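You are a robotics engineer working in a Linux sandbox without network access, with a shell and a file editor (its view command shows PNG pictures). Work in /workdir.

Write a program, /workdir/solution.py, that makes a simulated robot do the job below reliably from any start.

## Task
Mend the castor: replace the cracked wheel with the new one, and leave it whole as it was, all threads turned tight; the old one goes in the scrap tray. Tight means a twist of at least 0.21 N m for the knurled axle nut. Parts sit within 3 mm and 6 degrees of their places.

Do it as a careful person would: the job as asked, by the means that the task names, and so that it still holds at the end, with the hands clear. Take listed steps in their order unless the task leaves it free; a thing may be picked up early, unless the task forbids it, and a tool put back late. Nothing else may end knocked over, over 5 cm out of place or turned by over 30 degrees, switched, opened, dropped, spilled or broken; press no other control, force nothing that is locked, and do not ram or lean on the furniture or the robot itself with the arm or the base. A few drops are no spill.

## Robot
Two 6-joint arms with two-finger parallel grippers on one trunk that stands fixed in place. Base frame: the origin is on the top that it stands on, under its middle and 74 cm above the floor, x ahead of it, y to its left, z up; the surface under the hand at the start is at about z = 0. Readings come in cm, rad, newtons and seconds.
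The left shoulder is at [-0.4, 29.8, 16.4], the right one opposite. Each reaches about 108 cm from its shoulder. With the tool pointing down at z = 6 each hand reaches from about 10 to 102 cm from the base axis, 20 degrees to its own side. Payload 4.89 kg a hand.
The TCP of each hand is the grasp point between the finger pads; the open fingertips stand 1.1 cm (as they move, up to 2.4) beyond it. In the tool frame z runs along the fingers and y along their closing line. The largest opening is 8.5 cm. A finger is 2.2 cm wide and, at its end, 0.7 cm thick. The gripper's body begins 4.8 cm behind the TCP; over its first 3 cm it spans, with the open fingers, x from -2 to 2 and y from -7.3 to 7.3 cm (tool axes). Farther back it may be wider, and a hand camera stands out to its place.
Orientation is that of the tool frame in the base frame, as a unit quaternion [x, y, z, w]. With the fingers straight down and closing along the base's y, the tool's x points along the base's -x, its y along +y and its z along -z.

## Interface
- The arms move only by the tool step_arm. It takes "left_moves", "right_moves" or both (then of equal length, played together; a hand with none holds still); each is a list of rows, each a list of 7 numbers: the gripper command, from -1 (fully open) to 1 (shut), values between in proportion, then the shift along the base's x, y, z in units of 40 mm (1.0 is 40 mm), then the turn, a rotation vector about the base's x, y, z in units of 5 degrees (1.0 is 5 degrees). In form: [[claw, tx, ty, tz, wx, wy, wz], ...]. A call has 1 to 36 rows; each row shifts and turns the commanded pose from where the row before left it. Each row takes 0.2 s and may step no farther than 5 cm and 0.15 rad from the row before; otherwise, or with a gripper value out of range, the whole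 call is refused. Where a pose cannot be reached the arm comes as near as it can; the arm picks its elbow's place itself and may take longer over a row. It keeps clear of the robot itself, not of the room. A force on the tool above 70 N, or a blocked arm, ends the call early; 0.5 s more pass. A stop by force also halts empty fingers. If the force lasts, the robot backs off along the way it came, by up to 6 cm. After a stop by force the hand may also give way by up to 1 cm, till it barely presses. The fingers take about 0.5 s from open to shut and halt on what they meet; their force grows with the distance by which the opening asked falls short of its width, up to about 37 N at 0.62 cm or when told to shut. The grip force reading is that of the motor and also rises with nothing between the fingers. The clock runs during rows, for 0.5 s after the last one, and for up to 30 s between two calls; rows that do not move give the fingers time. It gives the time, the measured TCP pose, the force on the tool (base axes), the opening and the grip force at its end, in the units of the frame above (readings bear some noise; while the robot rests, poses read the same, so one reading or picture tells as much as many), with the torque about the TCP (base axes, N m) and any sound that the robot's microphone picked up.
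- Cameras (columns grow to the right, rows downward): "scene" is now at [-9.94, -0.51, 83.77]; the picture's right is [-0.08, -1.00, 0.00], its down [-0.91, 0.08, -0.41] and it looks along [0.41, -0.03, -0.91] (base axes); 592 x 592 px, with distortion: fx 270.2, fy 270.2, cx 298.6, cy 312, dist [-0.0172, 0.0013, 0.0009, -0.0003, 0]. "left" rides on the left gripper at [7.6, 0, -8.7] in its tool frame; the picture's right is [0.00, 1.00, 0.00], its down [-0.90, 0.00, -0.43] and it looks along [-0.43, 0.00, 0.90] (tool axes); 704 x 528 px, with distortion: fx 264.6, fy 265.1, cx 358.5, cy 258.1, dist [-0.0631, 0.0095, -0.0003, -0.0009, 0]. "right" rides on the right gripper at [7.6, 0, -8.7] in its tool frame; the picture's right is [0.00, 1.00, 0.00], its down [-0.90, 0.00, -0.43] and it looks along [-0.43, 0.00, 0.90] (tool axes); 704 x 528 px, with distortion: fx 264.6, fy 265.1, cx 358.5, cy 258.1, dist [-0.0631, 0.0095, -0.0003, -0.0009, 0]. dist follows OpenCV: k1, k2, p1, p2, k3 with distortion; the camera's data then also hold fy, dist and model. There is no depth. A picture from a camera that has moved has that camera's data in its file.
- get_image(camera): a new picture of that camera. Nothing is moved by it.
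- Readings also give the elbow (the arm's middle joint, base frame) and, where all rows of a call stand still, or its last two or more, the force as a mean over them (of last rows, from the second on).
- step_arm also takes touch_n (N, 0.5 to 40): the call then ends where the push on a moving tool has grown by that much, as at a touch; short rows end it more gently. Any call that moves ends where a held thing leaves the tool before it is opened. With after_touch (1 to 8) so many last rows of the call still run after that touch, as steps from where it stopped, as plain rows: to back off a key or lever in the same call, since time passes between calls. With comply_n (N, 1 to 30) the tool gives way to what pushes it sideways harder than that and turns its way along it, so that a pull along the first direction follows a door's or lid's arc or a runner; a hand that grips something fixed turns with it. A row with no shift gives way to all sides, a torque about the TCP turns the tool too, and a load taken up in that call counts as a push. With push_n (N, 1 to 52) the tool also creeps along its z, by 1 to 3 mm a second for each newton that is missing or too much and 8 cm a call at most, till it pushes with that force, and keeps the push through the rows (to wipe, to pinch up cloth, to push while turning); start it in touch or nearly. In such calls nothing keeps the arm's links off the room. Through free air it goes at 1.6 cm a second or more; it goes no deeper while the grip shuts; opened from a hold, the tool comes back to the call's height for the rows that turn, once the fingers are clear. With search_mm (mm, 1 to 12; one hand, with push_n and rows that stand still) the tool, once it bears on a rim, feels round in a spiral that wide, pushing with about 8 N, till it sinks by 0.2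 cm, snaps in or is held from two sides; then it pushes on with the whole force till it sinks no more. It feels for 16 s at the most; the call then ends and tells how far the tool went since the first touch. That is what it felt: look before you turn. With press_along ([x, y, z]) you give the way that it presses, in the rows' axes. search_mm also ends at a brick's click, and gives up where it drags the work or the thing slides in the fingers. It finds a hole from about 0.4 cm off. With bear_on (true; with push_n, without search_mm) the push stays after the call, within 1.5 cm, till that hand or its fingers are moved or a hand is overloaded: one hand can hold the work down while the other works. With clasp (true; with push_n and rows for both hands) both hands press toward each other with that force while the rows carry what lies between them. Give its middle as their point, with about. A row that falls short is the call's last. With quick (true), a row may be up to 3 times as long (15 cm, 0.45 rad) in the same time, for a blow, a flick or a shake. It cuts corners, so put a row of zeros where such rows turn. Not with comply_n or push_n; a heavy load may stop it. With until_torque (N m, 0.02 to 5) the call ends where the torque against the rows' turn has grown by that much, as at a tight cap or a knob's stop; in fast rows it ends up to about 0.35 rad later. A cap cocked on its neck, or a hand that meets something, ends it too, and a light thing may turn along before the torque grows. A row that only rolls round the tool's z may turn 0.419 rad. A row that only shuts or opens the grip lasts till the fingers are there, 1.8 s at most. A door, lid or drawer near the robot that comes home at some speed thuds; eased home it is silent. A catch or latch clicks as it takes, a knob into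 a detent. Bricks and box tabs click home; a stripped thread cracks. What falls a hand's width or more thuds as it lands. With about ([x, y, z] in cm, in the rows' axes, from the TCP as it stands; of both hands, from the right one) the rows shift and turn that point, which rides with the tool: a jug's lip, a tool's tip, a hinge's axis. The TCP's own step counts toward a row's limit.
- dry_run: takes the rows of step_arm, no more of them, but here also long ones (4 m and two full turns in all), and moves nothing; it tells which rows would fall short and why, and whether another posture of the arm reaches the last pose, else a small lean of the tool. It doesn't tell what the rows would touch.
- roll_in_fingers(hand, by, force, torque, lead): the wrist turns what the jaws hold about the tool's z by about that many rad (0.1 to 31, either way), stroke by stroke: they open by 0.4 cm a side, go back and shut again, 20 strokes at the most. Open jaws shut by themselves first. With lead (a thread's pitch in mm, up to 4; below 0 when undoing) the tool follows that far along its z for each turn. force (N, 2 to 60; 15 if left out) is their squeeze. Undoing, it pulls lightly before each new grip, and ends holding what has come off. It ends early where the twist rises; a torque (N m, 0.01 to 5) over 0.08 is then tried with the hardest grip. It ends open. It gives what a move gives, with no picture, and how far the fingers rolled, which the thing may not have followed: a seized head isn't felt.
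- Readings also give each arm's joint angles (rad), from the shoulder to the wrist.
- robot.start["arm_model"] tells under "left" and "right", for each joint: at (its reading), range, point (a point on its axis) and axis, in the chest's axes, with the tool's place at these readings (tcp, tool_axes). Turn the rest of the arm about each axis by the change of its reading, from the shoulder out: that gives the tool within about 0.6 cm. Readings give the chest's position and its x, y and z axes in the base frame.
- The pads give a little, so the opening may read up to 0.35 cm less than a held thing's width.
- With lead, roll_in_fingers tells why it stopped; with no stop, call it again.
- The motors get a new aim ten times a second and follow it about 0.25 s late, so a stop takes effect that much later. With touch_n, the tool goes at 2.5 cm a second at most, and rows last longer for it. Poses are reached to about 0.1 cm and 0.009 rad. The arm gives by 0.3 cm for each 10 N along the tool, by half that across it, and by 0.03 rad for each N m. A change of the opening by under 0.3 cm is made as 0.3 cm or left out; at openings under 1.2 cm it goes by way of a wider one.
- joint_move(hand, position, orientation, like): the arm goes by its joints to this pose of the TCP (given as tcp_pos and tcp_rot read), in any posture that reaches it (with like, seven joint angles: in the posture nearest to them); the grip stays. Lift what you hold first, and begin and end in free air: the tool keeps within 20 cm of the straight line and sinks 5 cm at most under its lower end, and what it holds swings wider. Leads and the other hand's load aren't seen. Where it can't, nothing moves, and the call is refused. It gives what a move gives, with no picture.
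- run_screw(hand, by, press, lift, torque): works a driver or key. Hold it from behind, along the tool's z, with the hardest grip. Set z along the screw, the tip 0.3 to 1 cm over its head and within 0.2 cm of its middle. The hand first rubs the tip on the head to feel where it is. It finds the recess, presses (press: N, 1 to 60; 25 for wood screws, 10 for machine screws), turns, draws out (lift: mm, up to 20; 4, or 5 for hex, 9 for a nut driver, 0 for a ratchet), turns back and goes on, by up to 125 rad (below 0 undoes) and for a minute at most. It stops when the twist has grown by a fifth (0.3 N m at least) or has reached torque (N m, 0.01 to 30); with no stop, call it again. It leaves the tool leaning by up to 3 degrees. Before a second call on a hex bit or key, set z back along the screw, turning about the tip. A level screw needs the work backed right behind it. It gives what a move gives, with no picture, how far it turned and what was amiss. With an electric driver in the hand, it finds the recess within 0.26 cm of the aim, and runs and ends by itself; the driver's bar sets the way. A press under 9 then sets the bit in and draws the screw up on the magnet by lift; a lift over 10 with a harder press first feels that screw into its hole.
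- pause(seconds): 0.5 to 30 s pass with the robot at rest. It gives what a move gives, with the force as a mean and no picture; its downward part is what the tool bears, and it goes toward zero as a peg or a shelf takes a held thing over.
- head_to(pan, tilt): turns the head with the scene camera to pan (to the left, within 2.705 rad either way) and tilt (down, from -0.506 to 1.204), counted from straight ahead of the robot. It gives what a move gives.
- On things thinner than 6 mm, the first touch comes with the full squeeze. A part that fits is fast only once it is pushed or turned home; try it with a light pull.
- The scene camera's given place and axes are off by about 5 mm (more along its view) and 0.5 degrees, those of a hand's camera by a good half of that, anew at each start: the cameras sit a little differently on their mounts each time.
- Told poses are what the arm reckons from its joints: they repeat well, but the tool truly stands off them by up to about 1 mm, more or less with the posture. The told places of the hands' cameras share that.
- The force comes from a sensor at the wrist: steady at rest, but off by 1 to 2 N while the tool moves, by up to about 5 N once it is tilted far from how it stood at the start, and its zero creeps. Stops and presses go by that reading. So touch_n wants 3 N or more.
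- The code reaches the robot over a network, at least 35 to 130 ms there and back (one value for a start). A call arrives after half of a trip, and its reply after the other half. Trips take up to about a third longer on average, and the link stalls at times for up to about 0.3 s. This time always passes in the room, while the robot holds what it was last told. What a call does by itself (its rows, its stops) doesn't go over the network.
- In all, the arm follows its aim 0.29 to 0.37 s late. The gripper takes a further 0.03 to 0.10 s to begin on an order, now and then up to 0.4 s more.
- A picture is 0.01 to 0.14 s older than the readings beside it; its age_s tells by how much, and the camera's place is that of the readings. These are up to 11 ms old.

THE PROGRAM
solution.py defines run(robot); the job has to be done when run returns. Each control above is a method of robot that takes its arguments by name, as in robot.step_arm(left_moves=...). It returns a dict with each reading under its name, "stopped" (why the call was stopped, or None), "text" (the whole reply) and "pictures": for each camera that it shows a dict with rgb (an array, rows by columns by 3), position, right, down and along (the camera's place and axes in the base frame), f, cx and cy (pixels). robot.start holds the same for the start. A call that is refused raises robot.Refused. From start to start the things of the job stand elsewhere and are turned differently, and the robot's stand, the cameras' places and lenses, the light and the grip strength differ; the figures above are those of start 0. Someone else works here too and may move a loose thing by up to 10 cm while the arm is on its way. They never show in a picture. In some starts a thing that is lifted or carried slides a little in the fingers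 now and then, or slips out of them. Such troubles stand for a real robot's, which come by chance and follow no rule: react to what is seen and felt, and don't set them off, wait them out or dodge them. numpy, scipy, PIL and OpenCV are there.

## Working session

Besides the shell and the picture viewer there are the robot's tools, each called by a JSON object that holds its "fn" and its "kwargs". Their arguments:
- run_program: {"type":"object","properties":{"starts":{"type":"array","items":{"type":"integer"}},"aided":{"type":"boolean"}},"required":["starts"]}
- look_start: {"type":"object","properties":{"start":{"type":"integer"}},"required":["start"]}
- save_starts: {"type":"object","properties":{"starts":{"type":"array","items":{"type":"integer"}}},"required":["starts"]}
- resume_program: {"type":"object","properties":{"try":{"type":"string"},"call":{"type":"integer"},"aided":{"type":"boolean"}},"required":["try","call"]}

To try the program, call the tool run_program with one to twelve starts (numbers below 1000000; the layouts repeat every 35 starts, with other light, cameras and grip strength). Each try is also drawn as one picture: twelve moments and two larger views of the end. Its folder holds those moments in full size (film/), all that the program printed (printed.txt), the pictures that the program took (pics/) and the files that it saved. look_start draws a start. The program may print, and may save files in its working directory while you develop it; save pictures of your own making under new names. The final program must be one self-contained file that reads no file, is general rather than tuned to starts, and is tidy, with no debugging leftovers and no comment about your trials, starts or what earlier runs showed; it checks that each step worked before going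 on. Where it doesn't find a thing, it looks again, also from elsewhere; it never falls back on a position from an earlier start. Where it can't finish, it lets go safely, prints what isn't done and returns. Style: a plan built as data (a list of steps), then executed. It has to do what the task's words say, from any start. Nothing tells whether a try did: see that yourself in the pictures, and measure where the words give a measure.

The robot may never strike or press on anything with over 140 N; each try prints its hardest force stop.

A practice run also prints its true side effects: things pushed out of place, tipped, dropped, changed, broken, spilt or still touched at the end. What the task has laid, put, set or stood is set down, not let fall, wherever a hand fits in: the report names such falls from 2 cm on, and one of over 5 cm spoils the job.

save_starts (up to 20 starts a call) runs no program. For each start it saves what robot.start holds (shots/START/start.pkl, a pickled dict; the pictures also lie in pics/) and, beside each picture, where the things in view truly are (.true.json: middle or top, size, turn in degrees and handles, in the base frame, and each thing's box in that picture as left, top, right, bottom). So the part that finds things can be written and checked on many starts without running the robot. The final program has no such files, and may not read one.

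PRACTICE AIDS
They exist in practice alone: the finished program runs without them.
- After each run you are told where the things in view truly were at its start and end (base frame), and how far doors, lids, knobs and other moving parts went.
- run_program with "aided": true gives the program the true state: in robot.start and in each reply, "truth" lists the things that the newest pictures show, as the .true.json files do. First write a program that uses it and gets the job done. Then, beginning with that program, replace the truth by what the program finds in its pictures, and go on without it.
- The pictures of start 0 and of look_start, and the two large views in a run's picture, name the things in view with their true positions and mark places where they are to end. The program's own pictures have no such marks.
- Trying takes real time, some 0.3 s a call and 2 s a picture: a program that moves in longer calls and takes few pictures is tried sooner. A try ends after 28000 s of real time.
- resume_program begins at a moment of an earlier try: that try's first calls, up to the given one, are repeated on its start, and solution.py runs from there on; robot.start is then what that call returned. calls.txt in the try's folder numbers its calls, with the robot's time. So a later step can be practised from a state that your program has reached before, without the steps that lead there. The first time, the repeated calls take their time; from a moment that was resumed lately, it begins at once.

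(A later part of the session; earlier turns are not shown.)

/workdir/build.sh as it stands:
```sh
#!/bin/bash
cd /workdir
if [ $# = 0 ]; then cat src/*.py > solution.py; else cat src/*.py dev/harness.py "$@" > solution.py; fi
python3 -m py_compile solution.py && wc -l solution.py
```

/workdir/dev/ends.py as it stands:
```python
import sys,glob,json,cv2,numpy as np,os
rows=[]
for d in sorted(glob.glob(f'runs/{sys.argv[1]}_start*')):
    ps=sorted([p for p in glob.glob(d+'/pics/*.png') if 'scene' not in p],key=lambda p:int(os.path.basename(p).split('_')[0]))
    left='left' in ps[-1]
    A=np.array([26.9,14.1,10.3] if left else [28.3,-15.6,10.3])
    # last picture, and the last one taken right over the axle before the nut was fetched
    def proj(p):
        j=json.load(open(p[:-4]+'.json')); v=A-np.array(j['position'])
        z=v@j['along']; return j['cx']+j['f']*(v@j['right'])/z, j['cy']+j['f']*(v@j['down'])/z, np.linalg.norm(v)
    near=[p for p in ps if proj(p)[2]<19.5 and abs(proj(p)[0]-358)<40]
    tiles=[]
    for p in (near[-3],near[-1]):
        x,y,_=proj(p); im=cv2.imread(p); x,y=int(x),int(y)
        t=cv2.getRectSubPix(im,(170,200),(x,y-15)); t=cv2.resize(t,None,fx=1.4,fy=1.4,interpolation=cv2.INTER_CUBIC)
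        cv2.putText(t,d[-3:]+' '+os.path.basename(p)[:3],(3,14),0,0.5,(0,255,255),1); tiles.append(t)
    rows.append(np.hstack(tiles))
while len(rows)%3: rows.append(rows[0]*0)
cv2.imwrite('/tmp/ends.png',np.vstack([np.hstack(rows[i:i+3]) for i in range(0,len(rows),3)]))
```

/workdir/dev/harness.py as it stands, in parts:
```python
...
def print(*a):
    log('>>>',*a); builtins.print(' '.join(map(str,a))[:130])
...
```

{"fn": "run_program", "kwargs": {"starts": [173,174,175,176,177,178,179,180,181,182,183,184], "aided": false}}

```text
start 173: the program ran to its end; ended at 786 s after 550 calls; force stops 0; side effects: none; picture: runs/047_start173/film.png
truly, at the start (base frame, cm): new wheel middle [40.6, -30.9, 1.4], turned 101.0 degrees; brake block middle [29.1, -14.7, 6.0], turned -45.0 degrees; outer wheel middle [28.3, -15.6, 7.7], turned -45.0 degrees; thread guard middle [28.3, -15.6, 8.8], turned -45.0 degrees; fork plate middle [31.0, -12.8, 10.2], turned -45.0 degrees; thick washer middle [28.3, -15.6, 10.4], turned -45.0 degrees; knurled axle nut middle [28.3, -15.6, 11.4], turned -45.0 degrees; cracked wheel middle [28.3, -15.6, 4.3], turned -45.0 degrees; scrap tray top [8.1, 13.1, 0.4], turned -45.0 degrees; leaflet middle [52.0, 4.3, 13.3], turned -43.0 degrees
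truly, at the end (base frame, cm): new wheel middle [28.3, -15.5, 4.3], turned 101.0 degrees; outer wheel middle [28.3, -15.5, 7.7], turned -44.0 degrees; thread guard middle [28.3, -15.5, 8.8], turned -45.0 degrees; fork plate middle [31.0, -12.8, 10.2], turned -45.0 degrees; thick washer middle [28.3, -15.5, 10.4], turned 45.0 degrees; knurled axle nut middle [28.3, -15.6, 11.4], turned -172.0 degrees; cracked wheel middle [8.4, 13.3, 1.8], turned -75.0 degrees; scrap tray top [8.1, 13.1, 0.4], turned -45.0 degrees; leaflet middle [52.0, 4.3, 13.3], turned -43.0 degrees
The castor is mended.

start 174: the program ran to its end; ended at 821 s after 560 calls; force stops 0; side effects: none; picture: runs/047_start174/film.png
truly, at the start (base frame, cm): new wheel middle [31.2, -31.5, 1.4], turned 56.0 degrees; brake block middle [29.1, -14.7, 6.0], turned -45.0 degrees; outer wheel middle [28.3, -15.6, 7.7], turned -45.0 degrees; thread guard middle [28.3, -15.6, 8.8], turned -45.0 degrees; fork plate middle [31.0, -12.8, 10.2], turned -45.0 degrees; thick washer middle [28.3, -15.6, 10.4], turned -45.0 degrees; knurled axle nut middle [28.3, -15.6, 11.4], turned -45.0 degrees; cracked wheel middle [28.3, -15.6, 4.3], turned -45.0 degrees; scrap tray top [8.1, 13.1, 0.4], turned -45.0 degrees; leaflet middle [57.7, -0.8, 13.3], turned -41.0 degrees
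truly, at the end (base frame, cm): new wheel middle [28.3, -15.6, 4.3], turned 56.0 degrees; brake block middle [29.1, -14.8, 6.0], turned -45.0 degrees; outer wheel middle [28.3, -15.6, 7.7], turned -45.0 degrees; thread guard middle [28.3, -15.5, 8.8], turned -45.0 degrees; fork plate middle [31.0, -12.9, 10.2], turned -45.0 degrees; knurled axle nut middle [28.3, -15.6, 11.4], turned -175.0 degrees; cracked wheel middle [8.3, 13.3, 1.8], turned -45.0 degrees; scrap tray top [8.1, 13.1, 0.4], turned -45.0 degrees; leaflet middle [57.7, -0.8, 13.3], turned -41.0 degrees
The castor is mended.

start 175: the program ran to its end; ended at 848 s after 559 calls; force stops 0; side effects: none; picture: runs/047_start175/film.png
truly, at the start (base frame, cm): new wheel middle [55.9, -29.0, 1.4], turned -50.0 degrees; brake block middle [29.1, -14.7, 6.0], turned -45.0 degrees; outer wheel middle [28.3, -15.6, 7.7], turned -45.0 degrees; thread guard middle [28.3, -15.6, 8.8], turned -45.0 degrees; fork plate middle [31.0, -12.8, 10.2], turned -45.0 degrees; thick washer middle [28.3, -15.6, 10.4], turned -45.0 degrees; knurled axle nut middle [28.3, -15.6, 11.4], turned -45.0 degrees; cracked wheel middle [28.3, -15.6, 4.3], turned -45.0 degrees; scrap tray top [8.1, 13.1, 0.4], turned -45.0 degrees; leaflet middle [50.8, 2.6, 13.3], turned -48.0 degrees
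truly, at the end (base frame, cm): new wheel middle [28.3, -15.6, 4.3], turned -54.0 degrees; outer wheel middle [28.3, -15.6, 7.7], turned -45.0 degrees; thread guard middle [28.3, -15.5, 8.8], turned -44.0 degrees; fork plate middle [31.0, -12.8, 10.2], turned -45.0 degrees; thick washer middle [28.3, -15.6, 10.4], turned 45.0 degrees; knurled axle nut middle [28.3, -15.6, 11.4], turned -173.0 degrees; cracked wheel middle [8.0, 13.2, 1.8], turned 45.0 degrees; scrap tray top [8.1, 13.1, 0.4], turned -45.0 degrees; leaflet middle [50.8, 2.6, 13.3], turned -48.0 degrees
The castor is mended.

start 176: the program ran to its end; ended at 839 s after 565 calls; force stops 0; side effects: none; picture: runs/047_start176/film.png
truly, at the start (base frame, cm): new wheel middle [61.9, -32.1, 1.4], turned -77.0 degrees; brake block middle [29.1, -14.7, 6.0], turned -45.0 degrees; outer wheel middle [28.3, -15.6, 7.7], turned -45.0 degrees; thread guard middle [28.3, -15.6, 8.8], turned -45.0 degrees; fork plate middle [31.0, -12.8, 10.2], turned -45.0 degrees; thick washer middle [28.3, -15.6, 10.4], turned -45.0 degrees; knurled axle nut middle [28.3, -15.6, 11.4], turned -45.0 degrees; cracked wheel middle [28.3, -15.6, 4.3], turned -45.0 degrees; scrap tray top [8.1, 13.1, 0.4], turned -45.0 degrees; leaflet middle [52.7, 2.7, 13.3], turned -49.0 degrees
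truly, at the end (base frame, cm): new wheel middle [28.3, -15.6, 4.3], turned -74.0 degrees; outer wheel middle [28.3, -15.6, 7.7], turned -45.0 degrees; thread guard middle [28.3, -15.6, 8.8], turned -65.0 degrees; fork plate middle [31.0, -12.8, 10.2], turned -45.0 degrees; thick washer middle [28.3, -15.6, 10.4], turned 45.0 degrees; knurled axle nut middle [28.3, -15.6, 11.4], turned -174.0 degrees; cracked wheel middle [8.3, 13.2, 1.8], turned -45.0 degrees; scrap tray top [8.1, 13.1, 0.4], turned -45.0 degrees; leaflet middle [52.7, 2.7, 13.3], turned -49.0 degrees
Trouble in the step 'take off the thread guard': the thread guard didn't come to stand where it should
Trouble in the step 'take off the thread guard': stopped in row 3 (right hand): the held thing left the tool; the commanded pose is now the measured one
The castor is mended.

start 177: the program ran to its end; ended at 828 s after 568 calls; force stops 0; side effects: none; picture: runs/047_start177/film.png
truly, at the start (base frame, cm): new wheel middle [48.7, -30.1, 1.4], turned -4.0 degrees; brake block middle [29.1, -14.7, 6.0], turned -45.0 degrees; outer wheel middle [28.3, -15.6, 7.7], turned -45.0 degrees; thread guard middle [28.3, -15.6, 8.8], turned -45.0 degrees; fork plate middle [31.0, -12.8, 10.2], turned -45.0 degrees; thick washer middle [28.3, -15.6, 10.4], turned -45.0 degrees; knurled axle nut middle [28.3, -15.6, 11.4], turned -45.0 degrees; cracked wheel middle [28.3, -15.6, 4.3], turned -45.0 degrees; scrap tray top [8.1, 13.1, 0.4], turned -45.0 degrees; leaflet middle [56.2, -1.6, 13.3], turned -42.0 degrees
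truly, at the end (base frame, cm): new wheel middle [28.3, -15.6, 4.3], turned -4.0 degrees; outer wheel middle [28.3, -15.6, 7.7], turned -45.0 degrees; thread guard middle [28.3, -15.5, 8.8], turned -43.0 degrees; fork plate middle [31.0, -12.9, 10.2], turned -45.0 degrees; knurled axle nut middle [28.3, -15.6, 11.4], turned 129.0 degrees; cracked wheel middle [8.2, 13.1, 1.8], turned 45.0 degrees; scrap tray top [8.1, 13.1, 0.4], turned -45.0 degrees; leaflet middle [56.2, -1.6, 13.3], turned -42.0 degrees
Trouble in the step 'fit the thread guard': the thread guard has moved
The castor is mended.

start 178: the program ran to its end; ended at 1049 s after 676 calls; force stops 0; side effects: none; picture: runs/047_start178/film.png
truly, at the start (base frame, cm): new wheel middle [44.2, -13.0, 1.4], turned -147.0 degrees; brake block middle [29.1, -14.7, 6.0], turned -45.0 degrees; outer wheel middle [28.3, -15.6, 7.7], turned -45.0 degrees; thread guard middle [28.3, -15.6, 8.8], turned -45.0 degrees; fork plate middle [31.0, -12.8, 10.2], turned -45.0 degrees; thick washer middle [28.3, -15.6, 10.4], turned -45.0 degrees; knurled axle nut middle [28.3, -15.6, 11.4], turned -45.0 degrees; cracked wheel middle [28.3, -15.6, 4.3], turned -45.0 degrees; scrap tray top [8.1, 13.1, 0.4], turned -45.0 degrees; leaflet middle [50.5, 8.3, 13.3], turned -44.0 degrees
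truly, at the end (base frame, cm): new wheel middle [28.3, -15.6, 4.3], turned -101.0 degrees; outer wheel middle [28.3, -15.6, 7.7], turned -45.0 degrees; thread guard middle [28.3, -15.6, 8.8], turned -46.0 degrees; fork plate middle [31.0, -12.8, 10.2], turned -45.0 degrees; thick washer middle [28.3, -15.6, 10.4], turned 19.0 degrees; knurled axle nut middle [28.3, -15.6, 11.4], turned 85.0 degrees; cracked wheel middle [8.3, 13.2, 1.8], turned -45.0 degrees; scrap tray top [8.1, 13.1, 0.4], turned -45.0 degrees; leaflet middle [50.5, 8.3, 13.3], turned -44.0 degrees
Trouble in the step 'take off the washer': stopped in row 7 (right hand): the held thing left the tool; the commanded pose is now the measured one
Trouble in the step 'fit the brake block': stopped in row 4 (right hand): the held thing left the tool; the commanded pose is now the measured one
Trouble in the step 'fit the fork plate': the fork plate has moved
The castor is mended.

start 179: the program ran to its end; ended at 903 s after 582 calls; force stops 0; side effects: none; picture: runs/047_start179/film.png
truly, at the start (base frame, cm): new wheel middle [42.9, -27.9, 1.4], turned 2.0 degrees; brake block middle [29.1, -14.7, 6.0], turned -45.0 degrees; outer wheel middle [28.3, -15.6, 7.7], turned -45.0 degrees; thread guard middle [28.3, -15.6, 8.8], turned -45.0 degrees; fork plate middle [31.0, -12.8, 10.2], turned -45.0 degrees; knurled axle nut middle [28.3, -15.6, 11.4], turned -45.0 degrees; cracked wheel middle [28.3, -15.6, 4.3], turned -45.0 degrees; scrap tray top [8.1, 13.1, 0.4], turned -45.0 degrees; leaflet middle [50.1, 8.3, 13.3], turned -46.0 degrees
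truly, at the end (base frame, cm): new wheel middle [28.3, -15.6, 4.3], turned 3.0 degrees; brake block middle [29.1, -14.7, 6.0], turned -45.0 degrees; outer wheel middle [28.3, -15.6, 7.7], turned -45.0 degrees; thread guard middle [28.3, -15.6, 8.8], turned -45.0 degrees; fork plate middle [31.0, -12.8, 10.2], turned -45.0 degrees; knurled axle nut middle [28.3, -15.6, 11.4], turned 169.0 degrees; cracked wheel middle [8.2, 13.3, 1.8], turned -75.0 degrees; scrap tray top [8.1, 13.1, 0.4], turned -45.0 degrees; leaflet middle [50.1, 8.3, 13.3], turned -46.0 degrees
Trouble in the step 'take off the outer wheel': stopped in row 13 (right hand): the held thing left the tool; the commanded pose is now the measured one
The castor is mended.

start 180: the program ran to its end; ended at 1202 s after 764 calls; force stops 0; side effects: none; picture: runs/047_start180/film.png
truly, at the start (base frame, cm): new wheel middle [35.8, -27.1, 1.4], turned -167.0 degrees; brake block middle [29.1, -14.7, 6.0], turned -45.0 degrees; outer wheel middle [28.3, -15.6, 7.7], turned -45.0 degrees; thread guard middle [28.3, -15.6, 8.8], turned -45.0 degrees; fork plate middle [31.0, -12.8, 10.2], turned -45.0 degrees; knurled axle nut middle [28.3, -15.6, 11.4], turned -45.0 degrees; cracked wheel middle [28.3, -15.6, 4.3], turned -45.0 degrees; scrap tray top [8.1, 13.1, 0.4], turned -45.0 degrees; leaflet middle [50.0, 4.9, 13.3], turned -50.0 degrees
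truly, at the end (base frame, cm): new wheel middle [28.3, -15.5, 4.3], turned -168.0 degrees; brake block middle [29.1, -14.8, 6.0], turned -45.0 degrees; outer wheel middle [28.3, -15.6, 7.7], turned -45.0 degrees; thread guard middle [28.3, -15.6, 8.8], turned -45.0 degrees; fork plate middle [31.0, -12.8, 10.2], turned -45.0 degrees; knurled axle nut middle [28.3, -15.6, 11.4], turned -18.0 degrees; cracked wheel middle [8.3, 13.3, 1.8], turned -75.0 degrees; scrap tray top [8.1, 13.1, 0.4], turned -45.0 degrees; leaflet middle [50.0, 4.9, 13.3], turned -50.0 degrees
Trouble in the step 'fit the washer': stopped in row 5 (right hand): the held thing left the tool; the commanded pose is now the measured one
Trouble in the step 'fit the washer': the jaws didn't shut on the washer
Trouble in the step 'screw on the nut': the nut has moved
Trouble in the step 'screw on the nut': stopped in row 6 (right hand): the held thing left the tool; the commanded pose is now the measured one
The castor is mended.

start 181: the program ran to its end; ended at 1014 s after 670 calls; force stops 0; side effects: none; picture: runs/047_start181/film.png
truly, at the start (base frame, cm): new wheel middle [37.9, -40.5, 1.4], turned 106.0 degrees; brake block middle [29.1, -14.7, 6.0], turned -45.0 degrees; outer wheel middle [28.3, -15.6, 7.7], turned -45.0 degrees; thread guard middle [28.3, -15.6, 8.8], turned -45.0 degrees; fork plate middle [31.0, -12.8, 10.2], turned -45.0 degrees; thick washer middle [28.3, -15.6, 10.4], turned -45.0 degrees; knurled axle nut middle [28.3, -15.6, 11.4], turned -45.0 degrees; cracked wheel middle [28.3, -15.6, 4.3], turned -45.0 degrees; scrap tray top [8.1, 13.1, 0.4], turned -45.0 degrees; leaflet middle [53.8, -1.8, 13.3], turned -56.0 degrees
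truly, at the end (base frame, cm): new wheel middle [28.3, -15.6, 4.3], turned 106.0 degrees; brake block middle [29.1, -14.7, 6.0], turned -45.0 degrees; outer wheel middle [28.3, -15.6, 7.7], turned -45.0 degrees; thread guard middle [28.3, -15.6, 8.8], turned -45.0 degrees; fork plate middle [31.0, -12.8, 10.2], turned -45.0 degrees; knurled axle nut middle [28.3, -15.6, 11.4], turned -172.0 degrees; cracked wheel middle [8.3, 13.3, 1.8], turned -75.0 degrees; scrap tray top [8.1, 13.1, 0.4], turned -45.0 degrees; leaflet middle [53.8, -1.8, 13.3], turned -56.0 degrees
Trouble in the step 'fit the brake block': stopped in row 4 (right hand): the held thing left the tool; the commanded pose is now the measured one
Trouble in the step 'fit the brake block': stopped in row 6 (right hand): the held thing left the tool; the commanded pose is now the measured one
The castor is mended.

start 182: the program ran to its end; ended at 830 s after 555 calls; force stops 0; side effects: none; picture: runs/047_start182/film.png
truly, at the start (base frame, cm): new wheel middle [17.4, 4.3, 1.4], turned 24.0 degrees; brake block middle [27.7, 13.3, 6.0], turned -135.0 degrees; outer wheel middle [26.9, 14.1, 7.7], turned -135.0 degrees; thread guard middle [26.9, 14.1, 8.8], turned -135.0 degrees; fork plate middle [29.6, 11.4, 10.2], turned -135.0 degrees; thick washer middle [26.9, 14.1, 10.4], turned -135.0 degrees; knurled axle nut middle [26.9, 14.1, 11.4], turned -135.0 degrees; cracked wheel middle [26.9, 14.1, 4.3], turned -135.0 degrees; scrap tray top [55.5, 34.3, 0.4], turned -135.0 degrees; leaflet middle [52.8, -3.7, 13.3], turned -138.0 degrees; scrap tray middle [55.5, 34.3, 2.0], turned -135.0 degrees
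truly, at the end (base frame, cm): new wheel middle [26.9, 14.2, 4.3], turned 25.0 degrees; brake block middle [27.7, 13.3, 6.0], turned -135.0 degrees; outer wheel middle [26.9, 14.1, 7.7], turned -135.0 degrees; thread guard middle [26.9, 14.1, 8.8], turned -135.0 degrees; fork plate middle [29.6, 11.4, 10.2], turned -135.0 degrees; knurled axle nut middle [26.9, 14.1, 11.4], turned 92.0 degrees; cracked wheel middle [55.7, 34.2, 1.8], turned -135.0 degrees; leaflet middle [52.8, -3.7, 13.3], turned -138.0 degrees
The castor is mended.

start 183: the program ran to its end; ended at 808 s after 554 calls; force stops 0; side effects: none; picture: runs/047_start183/film.png
truly, at the start (base frame, cm): new wheel middle [53.0, -21.5, 1.4], turned 7.0 degrees; brake block middle [29.1, -14.7, 6.0], turned -45.0 degrees; outer wheel middle [28.3, -15.6, 7.7], turned -45.0 degrees; thread guard middle [28.3, -15.6, 8.8], turned -45.0 degrees; fork plate middle [31.0, -12.8, 10.2], turned -45.0 degrees; thick washer middle [28.3, -15.6, 10.4], turned -45.0 degrees; knurled axle nut middle [28.3, -15.6, 11.4], turned -45.0 degrees; cracked wheel middle [28.3, -15.6, 4.3], turned -45.0 degrees; scrap tray top [8.1, 13.1, 0.4], turned -45.0 degrees; leaflet middle [51.5, 7.7, 13.3], turned -45.0 degrees
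truly, at the end (base frame, cm): new wheel middle [28.3, -15.6, 4.3], turned 8.0 degrees; outer wheel middle [28.3, -15.6, 7.7], turned -46.0 degrees; thread guard middle [28.3, -15.5, 8.8], turned -45.0 degrees; fork plate middle [31.0, -12.8, 10.2], turned -45.0 degrees; thick washer middle [28.3, -15.5, 10.4], turned 45.0 degrees; knurled axle nut middle [28.3, -15.6, 11.4], turned -175.0 degrees; cracked wheel middle [8.2, 13.3, 1.8], turned -75.0 degrees; scrap tray top [8.1, 13.1, 0.4], turned -45.0 degrees; leaflet middle [51.5, 7.7, 13.3], turned -45.0 degrees
The castor is mended.

start 184: the program ran to its end; ended at 854 s after 584 calls; force stops 0; side effects: none; picture: runs/047_start184/film.png
truly, at the start (base frame, cm): new wheel middle [48.1, -19.2, 1.4], turned -50.0 degrees; brake block middle [29.1, -14.7, 6.0], turned -45.0 degrees; outer wheel middle [28.3, -15.6, 7.7], turned -45.0 degrees; thread guard middle [28.3, -15.6, 8.8], turned -45.0 degrees; fork plate middle [31.0, -12.8, 10.2], turned -45.0 degrees; knurled axle nut middle [28.3, -15.6, 11.4], turned -45.0 degrees; cracked wheel middle [28.3, -15.6, 4.3], turned -45.0 degrees; scrap tray top [8.1, 13.1, 0.4], turned -45.0 degrees; leaflet middle [50.7, 7.7, 13.3], turned -44.0 degrees
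truly, at the end (base frame, cm): new wheel middle [28.3, -15.6, 4.3], turned -50.0 degrees; brake block middle [29.1, -14.7, 6.0], turned -45.0 degrees; outer wheel middle [28.3, -15.5, 7.7], turned -45.0 degrees; thread guard middle [28.3, -15.6, 8.8], turned -37.0 degrees; fork plate middle [31.0, -12.9, 10.2], turned -45.0 degrees; knurled axle nut middle [28.3, -15.6, 11.4], turned 154.0 degrees; cracked wheel middle [8.0, 13.2, 1.8], turned 45.0 degrees; scrap tray top [8.1, 13.1, 0.4], turned -45.0 degrees; leaflet middle [50.7, 7.7, 13.3], turned -44.0 degrees
Trouble in the step 'take off the nut': stopped in row 6 (right hand): the held thing left the tool; the commanded pose is now the measured one
The castor is mended.
```

```bash
cd /workdir && python3 dev/ends.py 047 && python3 dev/brakes.py 047 >/dev/null && for s in 177 178 180; do tail -7 runs/047_start$s/calls.txt | tr '\n' ';'; echo; done
cat > solution.py <<'E'
def run(robot):
    print("twist", robot.start["right_torque"], "opening", robot.start["right_opening"], "tcp", robot.start["right_tcp_pos"])
E
```

```text
562 821.7 s step_arm;563 822.6 s step_arm;564 823.8 s step_arm;565 824.9 s step_arm;566 826.0 s pause;567 826.0 s get_image;568 827.6 s step_arm;
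670 1043.0 s step_arm;671 1043.9 s step_arm;672 1045.2 s step_arm;673 1046.3 s step_arm;674 1047.4 s pause;675 1047.5 s get_image;676 1049.1 s step_arm;
758 1195.9 s step_arm;759 1196.8 s step_arm;760 1198.1 s step_arm;761 1199.1 s step_arm;762 1200.2 s pause;763 1200.3 s get_image;764 1201.8 s step_arm;
```

View /tmp/ends.png

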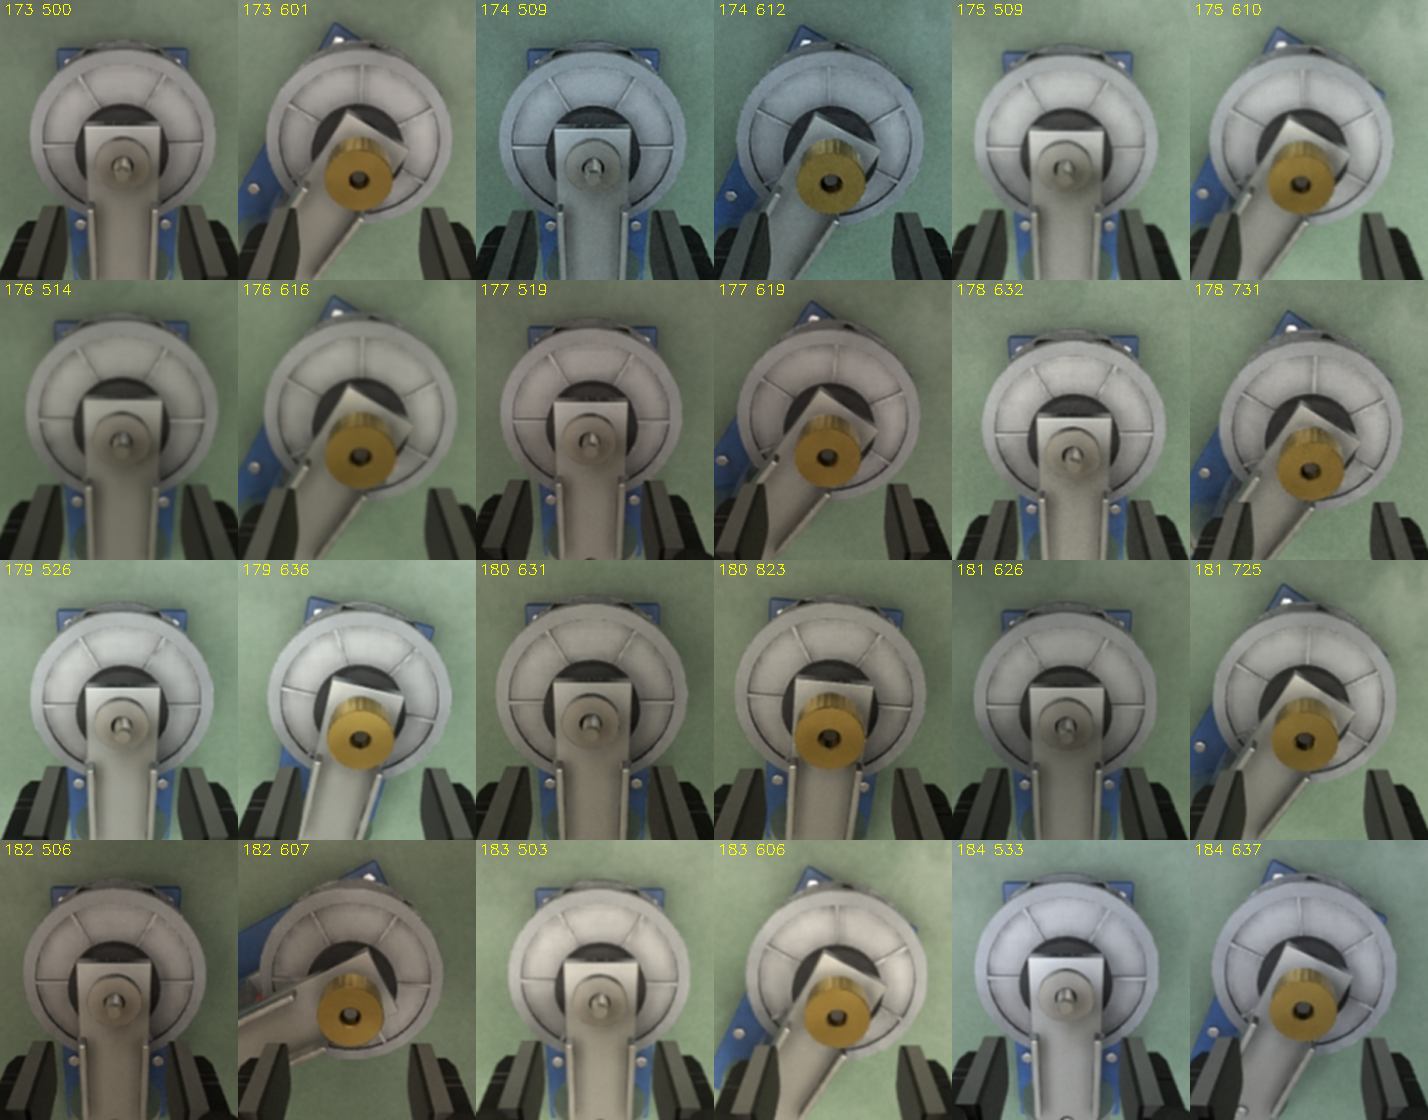

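View /tmp/brakes.png

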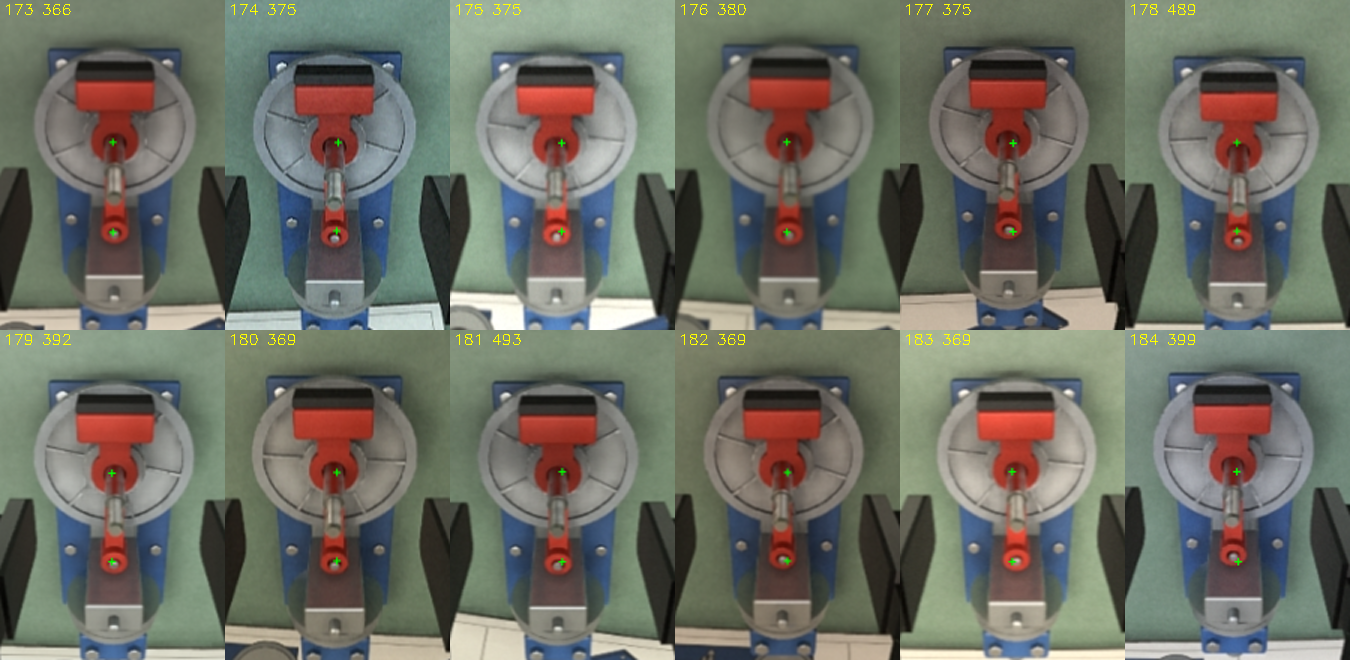

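{"fn": "resume_program", "kwargs": {"try": "047_start177", "call": 563}}

```text
start 177: the program ran to its end; ended at 823 s after 0 calls; force stops 0; side effects: castor nut is still touched; picture: runs/048_start177/film.png
truly, at the start (base frame, cm): new wheel middle [48.7, -30.1, 1.4], turned -4.0 degrees; brake block middle [29.1, -14.7, 6.0], turned -45.0 degrees; outer wheel middle [28.3, -15.6, 7.7], turned -45.0 degrees; thread guard middle [28.3, -15.6, 8.8], turned -45.0 degrees; fork plate middle [31.0, -12.8, 10.2], turned -45.0 degrees; thick washer middle [28.3, -15.6, 10.4], turned -45.0 degrees; knurled axle nut middle [28.3, -15.6, 11.4], turned -45.0 degrees; cracked wheel middle [28.3, -15.6, 4.3], turned -45.0 degrees; scrap tray top [8.1, 13.1, 0.4], turned -45.0 degrees; leaflet middle [56.2, -1.6, 13.3], turned -42.0 degrees
truly, at the end (base frame, cm): new wheel middle [28.3, -15.6, 4.3], turned -4.0 degrees; brake block middle [29.1, -14.7, 6.0], turned -45.0 degrees; outer wheel middle [28.3, -15.6, 7.7], turned -45.0 degrees; thread guard middle [28.3, -15.5, 8.8], turned -43.0 degrees; fork plate middle [31.0, -12.9, 10.2], turned -45.0 degrees; thick washer middle [28.3, -15.6, 10.4], turned 45.0 degrees; knurled axle nut middle [28.3, -15.6, 11.4], turned 129.0 degrees; cracked wheel middle [8.2, 13.1, 1.8], turned 45.0 degrees; scrap tray top [8.1, 13.1, 0.4], turned -45.0 degrees; leaflet middle [56.2, -1.6, 13.3], turned -42.0 degrees; scrap tray middle [8.1, 13.1, 2.0], turned -45.0 degrees
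twist [0.03, -0.05, 0.46] opening 2.95 tcp [28.28, -15.58, 13.36]
```

{"fn": "resume_program", "kwargs": {"try": "047_start178", "call": 671}}

```text
start 178: the program ran to its end; ended at 1044 s after 0 calls; force stops 0; side effects: castor nut is still touched; picture: runs/049_start178/film.png
truly, at the start (base frame, cm): new wheel middle [44.2, -13.0, 1.4], turned -147.0 degrees; brake block middle [29.1, -14.7, 6.0], turned -45.0 degrees; outer wheel middle [28.3, -15.6, 7.7], turned -45.0 degrees; thread guard middle [28.3, -15.6, 8.8], turned -45.0 degrees; fork plate middle [31.0, -12.8, 10.2], turned -45.0 degrees; thick washer middle [28.3, -15.6, 10.4], turned -45.0 degrees; knurled axle nut middle [28.3, -15.6, 11.4], turned -45.0 degrees; cracked wheel middle [28.3, -15.6, 4.3], turned -45.0 degrees; scrap tray top [8.1, 13.1, 0.4], turned -45.0 degrees; leaflet middle [50.5, 8.3, 13.3], turned -44.0 degrees
truly, at the end (base frame, cm): new wheel middle [28.3, -15.6, 4.3], turned -101.0 degrees; brake block middle [29.1, -14.7, 6.0], turned -45.0 degrees; outer wheel middle [28.3, -15.6, 7.7], turned -45.0 degrees; thread guard middle [28.3, -15.6, 8.8], turned -46.0 degrees; fork plate middle [31.0, -12.8, 10.2], turned -45.0 degrees; thick washer middle [28.3, -15.6, 10.4], turned 20.0 degrees; knurled axle nut middle [28.3, -15.6, 11.4], turned 85.0 degrees; cracked wheel middle [8.3, 13.2, 1.8], turned -45.0 degrees; scrap tray top [8.1, 13.1, 0.4], turned -45.0 degrees; leaflet middle [50.5, 8.3, 13.3], turned -44.0 degrees; scrap tray middle [8.1, 13.1, 2.0], turned -45.0 degrees
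twist [0.03, -0.11, 0.56] opening 2.92 tcp [28.24, -15.53, 13.32]
```

{"fn": "resume_program", "kwargs": {"try": "047_start180", "call": 759}}

```text
start 180: the program ran to its end; ended at 1197 s after 0 calls; force stops 0; side effects: castor nut is still touched; picture: runs/050_start180/film.png
truly, at the start (base frame, cm): new wheel middle [35.8, -27.1, 1.4], turned -167.0 degrees; brake block middle [29.1, -14.7, 6.0], turned -45.0 degrees; outer wheel middle [28.3, -15.6, 7.7], turned -45.0 degrees; thread guard middle [28.3, -15.6, 8.8], turned -45.0 degrees; fork plate middle [31.0, -12.8, 10.2], turned -45.0 degrees; knurled axle nut middle [28.3, -15.6, 11.4], turned -45.0 degrees; cracked wheel middle [28.3, -15.6, 4.3], turned -45.0 degrees; scrap tray top [8.1, 13.1, 0.4], turned -45.0 degrees; leaflet middle [50.0, 4.9, 13.3], turned -50.0 degrees
truly, at the end (base frame, cm): new wheel middle [28.3, -15.5, 4.3], turned -168.0 degrees; brake block middle [29.1, -14.8, 6.0], turned -45.0 degrees; outer wheel middle [28.3, -15.6, 7.7], turned -45.0 degrees; thread guard middle [28.3, -15.6, 8.8], turned -45.0 degrees; fork plate middle [31.0, -12.8, 10.2], turned -45.0 degrees; thick washer middle [28.3, -15.6, 10.4], turned -10.0 degrees; knurled axle nut middle [28.3, -15.6, 11.4], turned -18.0 degrees; cracked wheel middle [8.3, 13.3, 1.8], turned -75.0 degrees; scrap tray top [8.1, 13.1, 0.4], turned -45.0 degrees; leaflet middle [50.0, 4.9, 13.3], turned -50.0 degrees; scrap tray middle [8.1, 13.1, 2.0], turned -45.0 degrees
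twist [0.05, 0.08, 0.55] opening 2.88 tcp [28.33, -15.51, 13.39]
```

```bash
cd /workdir && ./build.sh && md5sum solution.py final_v8.py runs/045_start161/solution.py runs/047_start184/solution.py && grep -nE "\bopen\(|truth|pickle|imread|imwrite" solution.py; tail -12 solution.py
echo "tries with drops: $(grep -l 'left the tool' runs/04[57]_start*/printed.txt | wc -l); drops: $(cat runs/04[57]_start*/printed.txt | grep -c 'left the tool'); tries with moved part: $(grep -l 'has moved' runs/04[57]_start*/printed.txt | wc -l); mended: $(grep -l 'is mended' runs/04[57]_start*/printed.txt | wc -l)"; cat runs/04[57]_start*/printed.txt | grep Trouble | grep -v -E 'left the tool|has moved'
```

```text
1747 solution.py
aa139ec39476c868d7894f4319143d32  solution.py
aa139ec39476c868d7894f4319143d32  final_v8.py
aa139ec39476c868d7894f4319143d32  runs/045_start161/solution.py
aa139ec39476c868d7894f4319143d32  runs/047_start184/solution.py
    return False


def run(robot):
    job = Job(robot)
    for index, step in enumerate(PLAN):
        if not carry_out(job, step):
            for last_step in GIVING_UP if job.arm else []:
                carry_out(job, last_step)
            print("Not done:", "; ".join(step.words for step in PLAN[index:]))
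            return
    print("The castor is mended.")
tries with drops: 12; drops: 17; tries with moved part: 5; mended: 24
Trouble in the step 'take off the thread guard': the thread guard didn't come to stand where it should
Trouble in the step 'fit the washer': the jaws didn't shut on the washer
```

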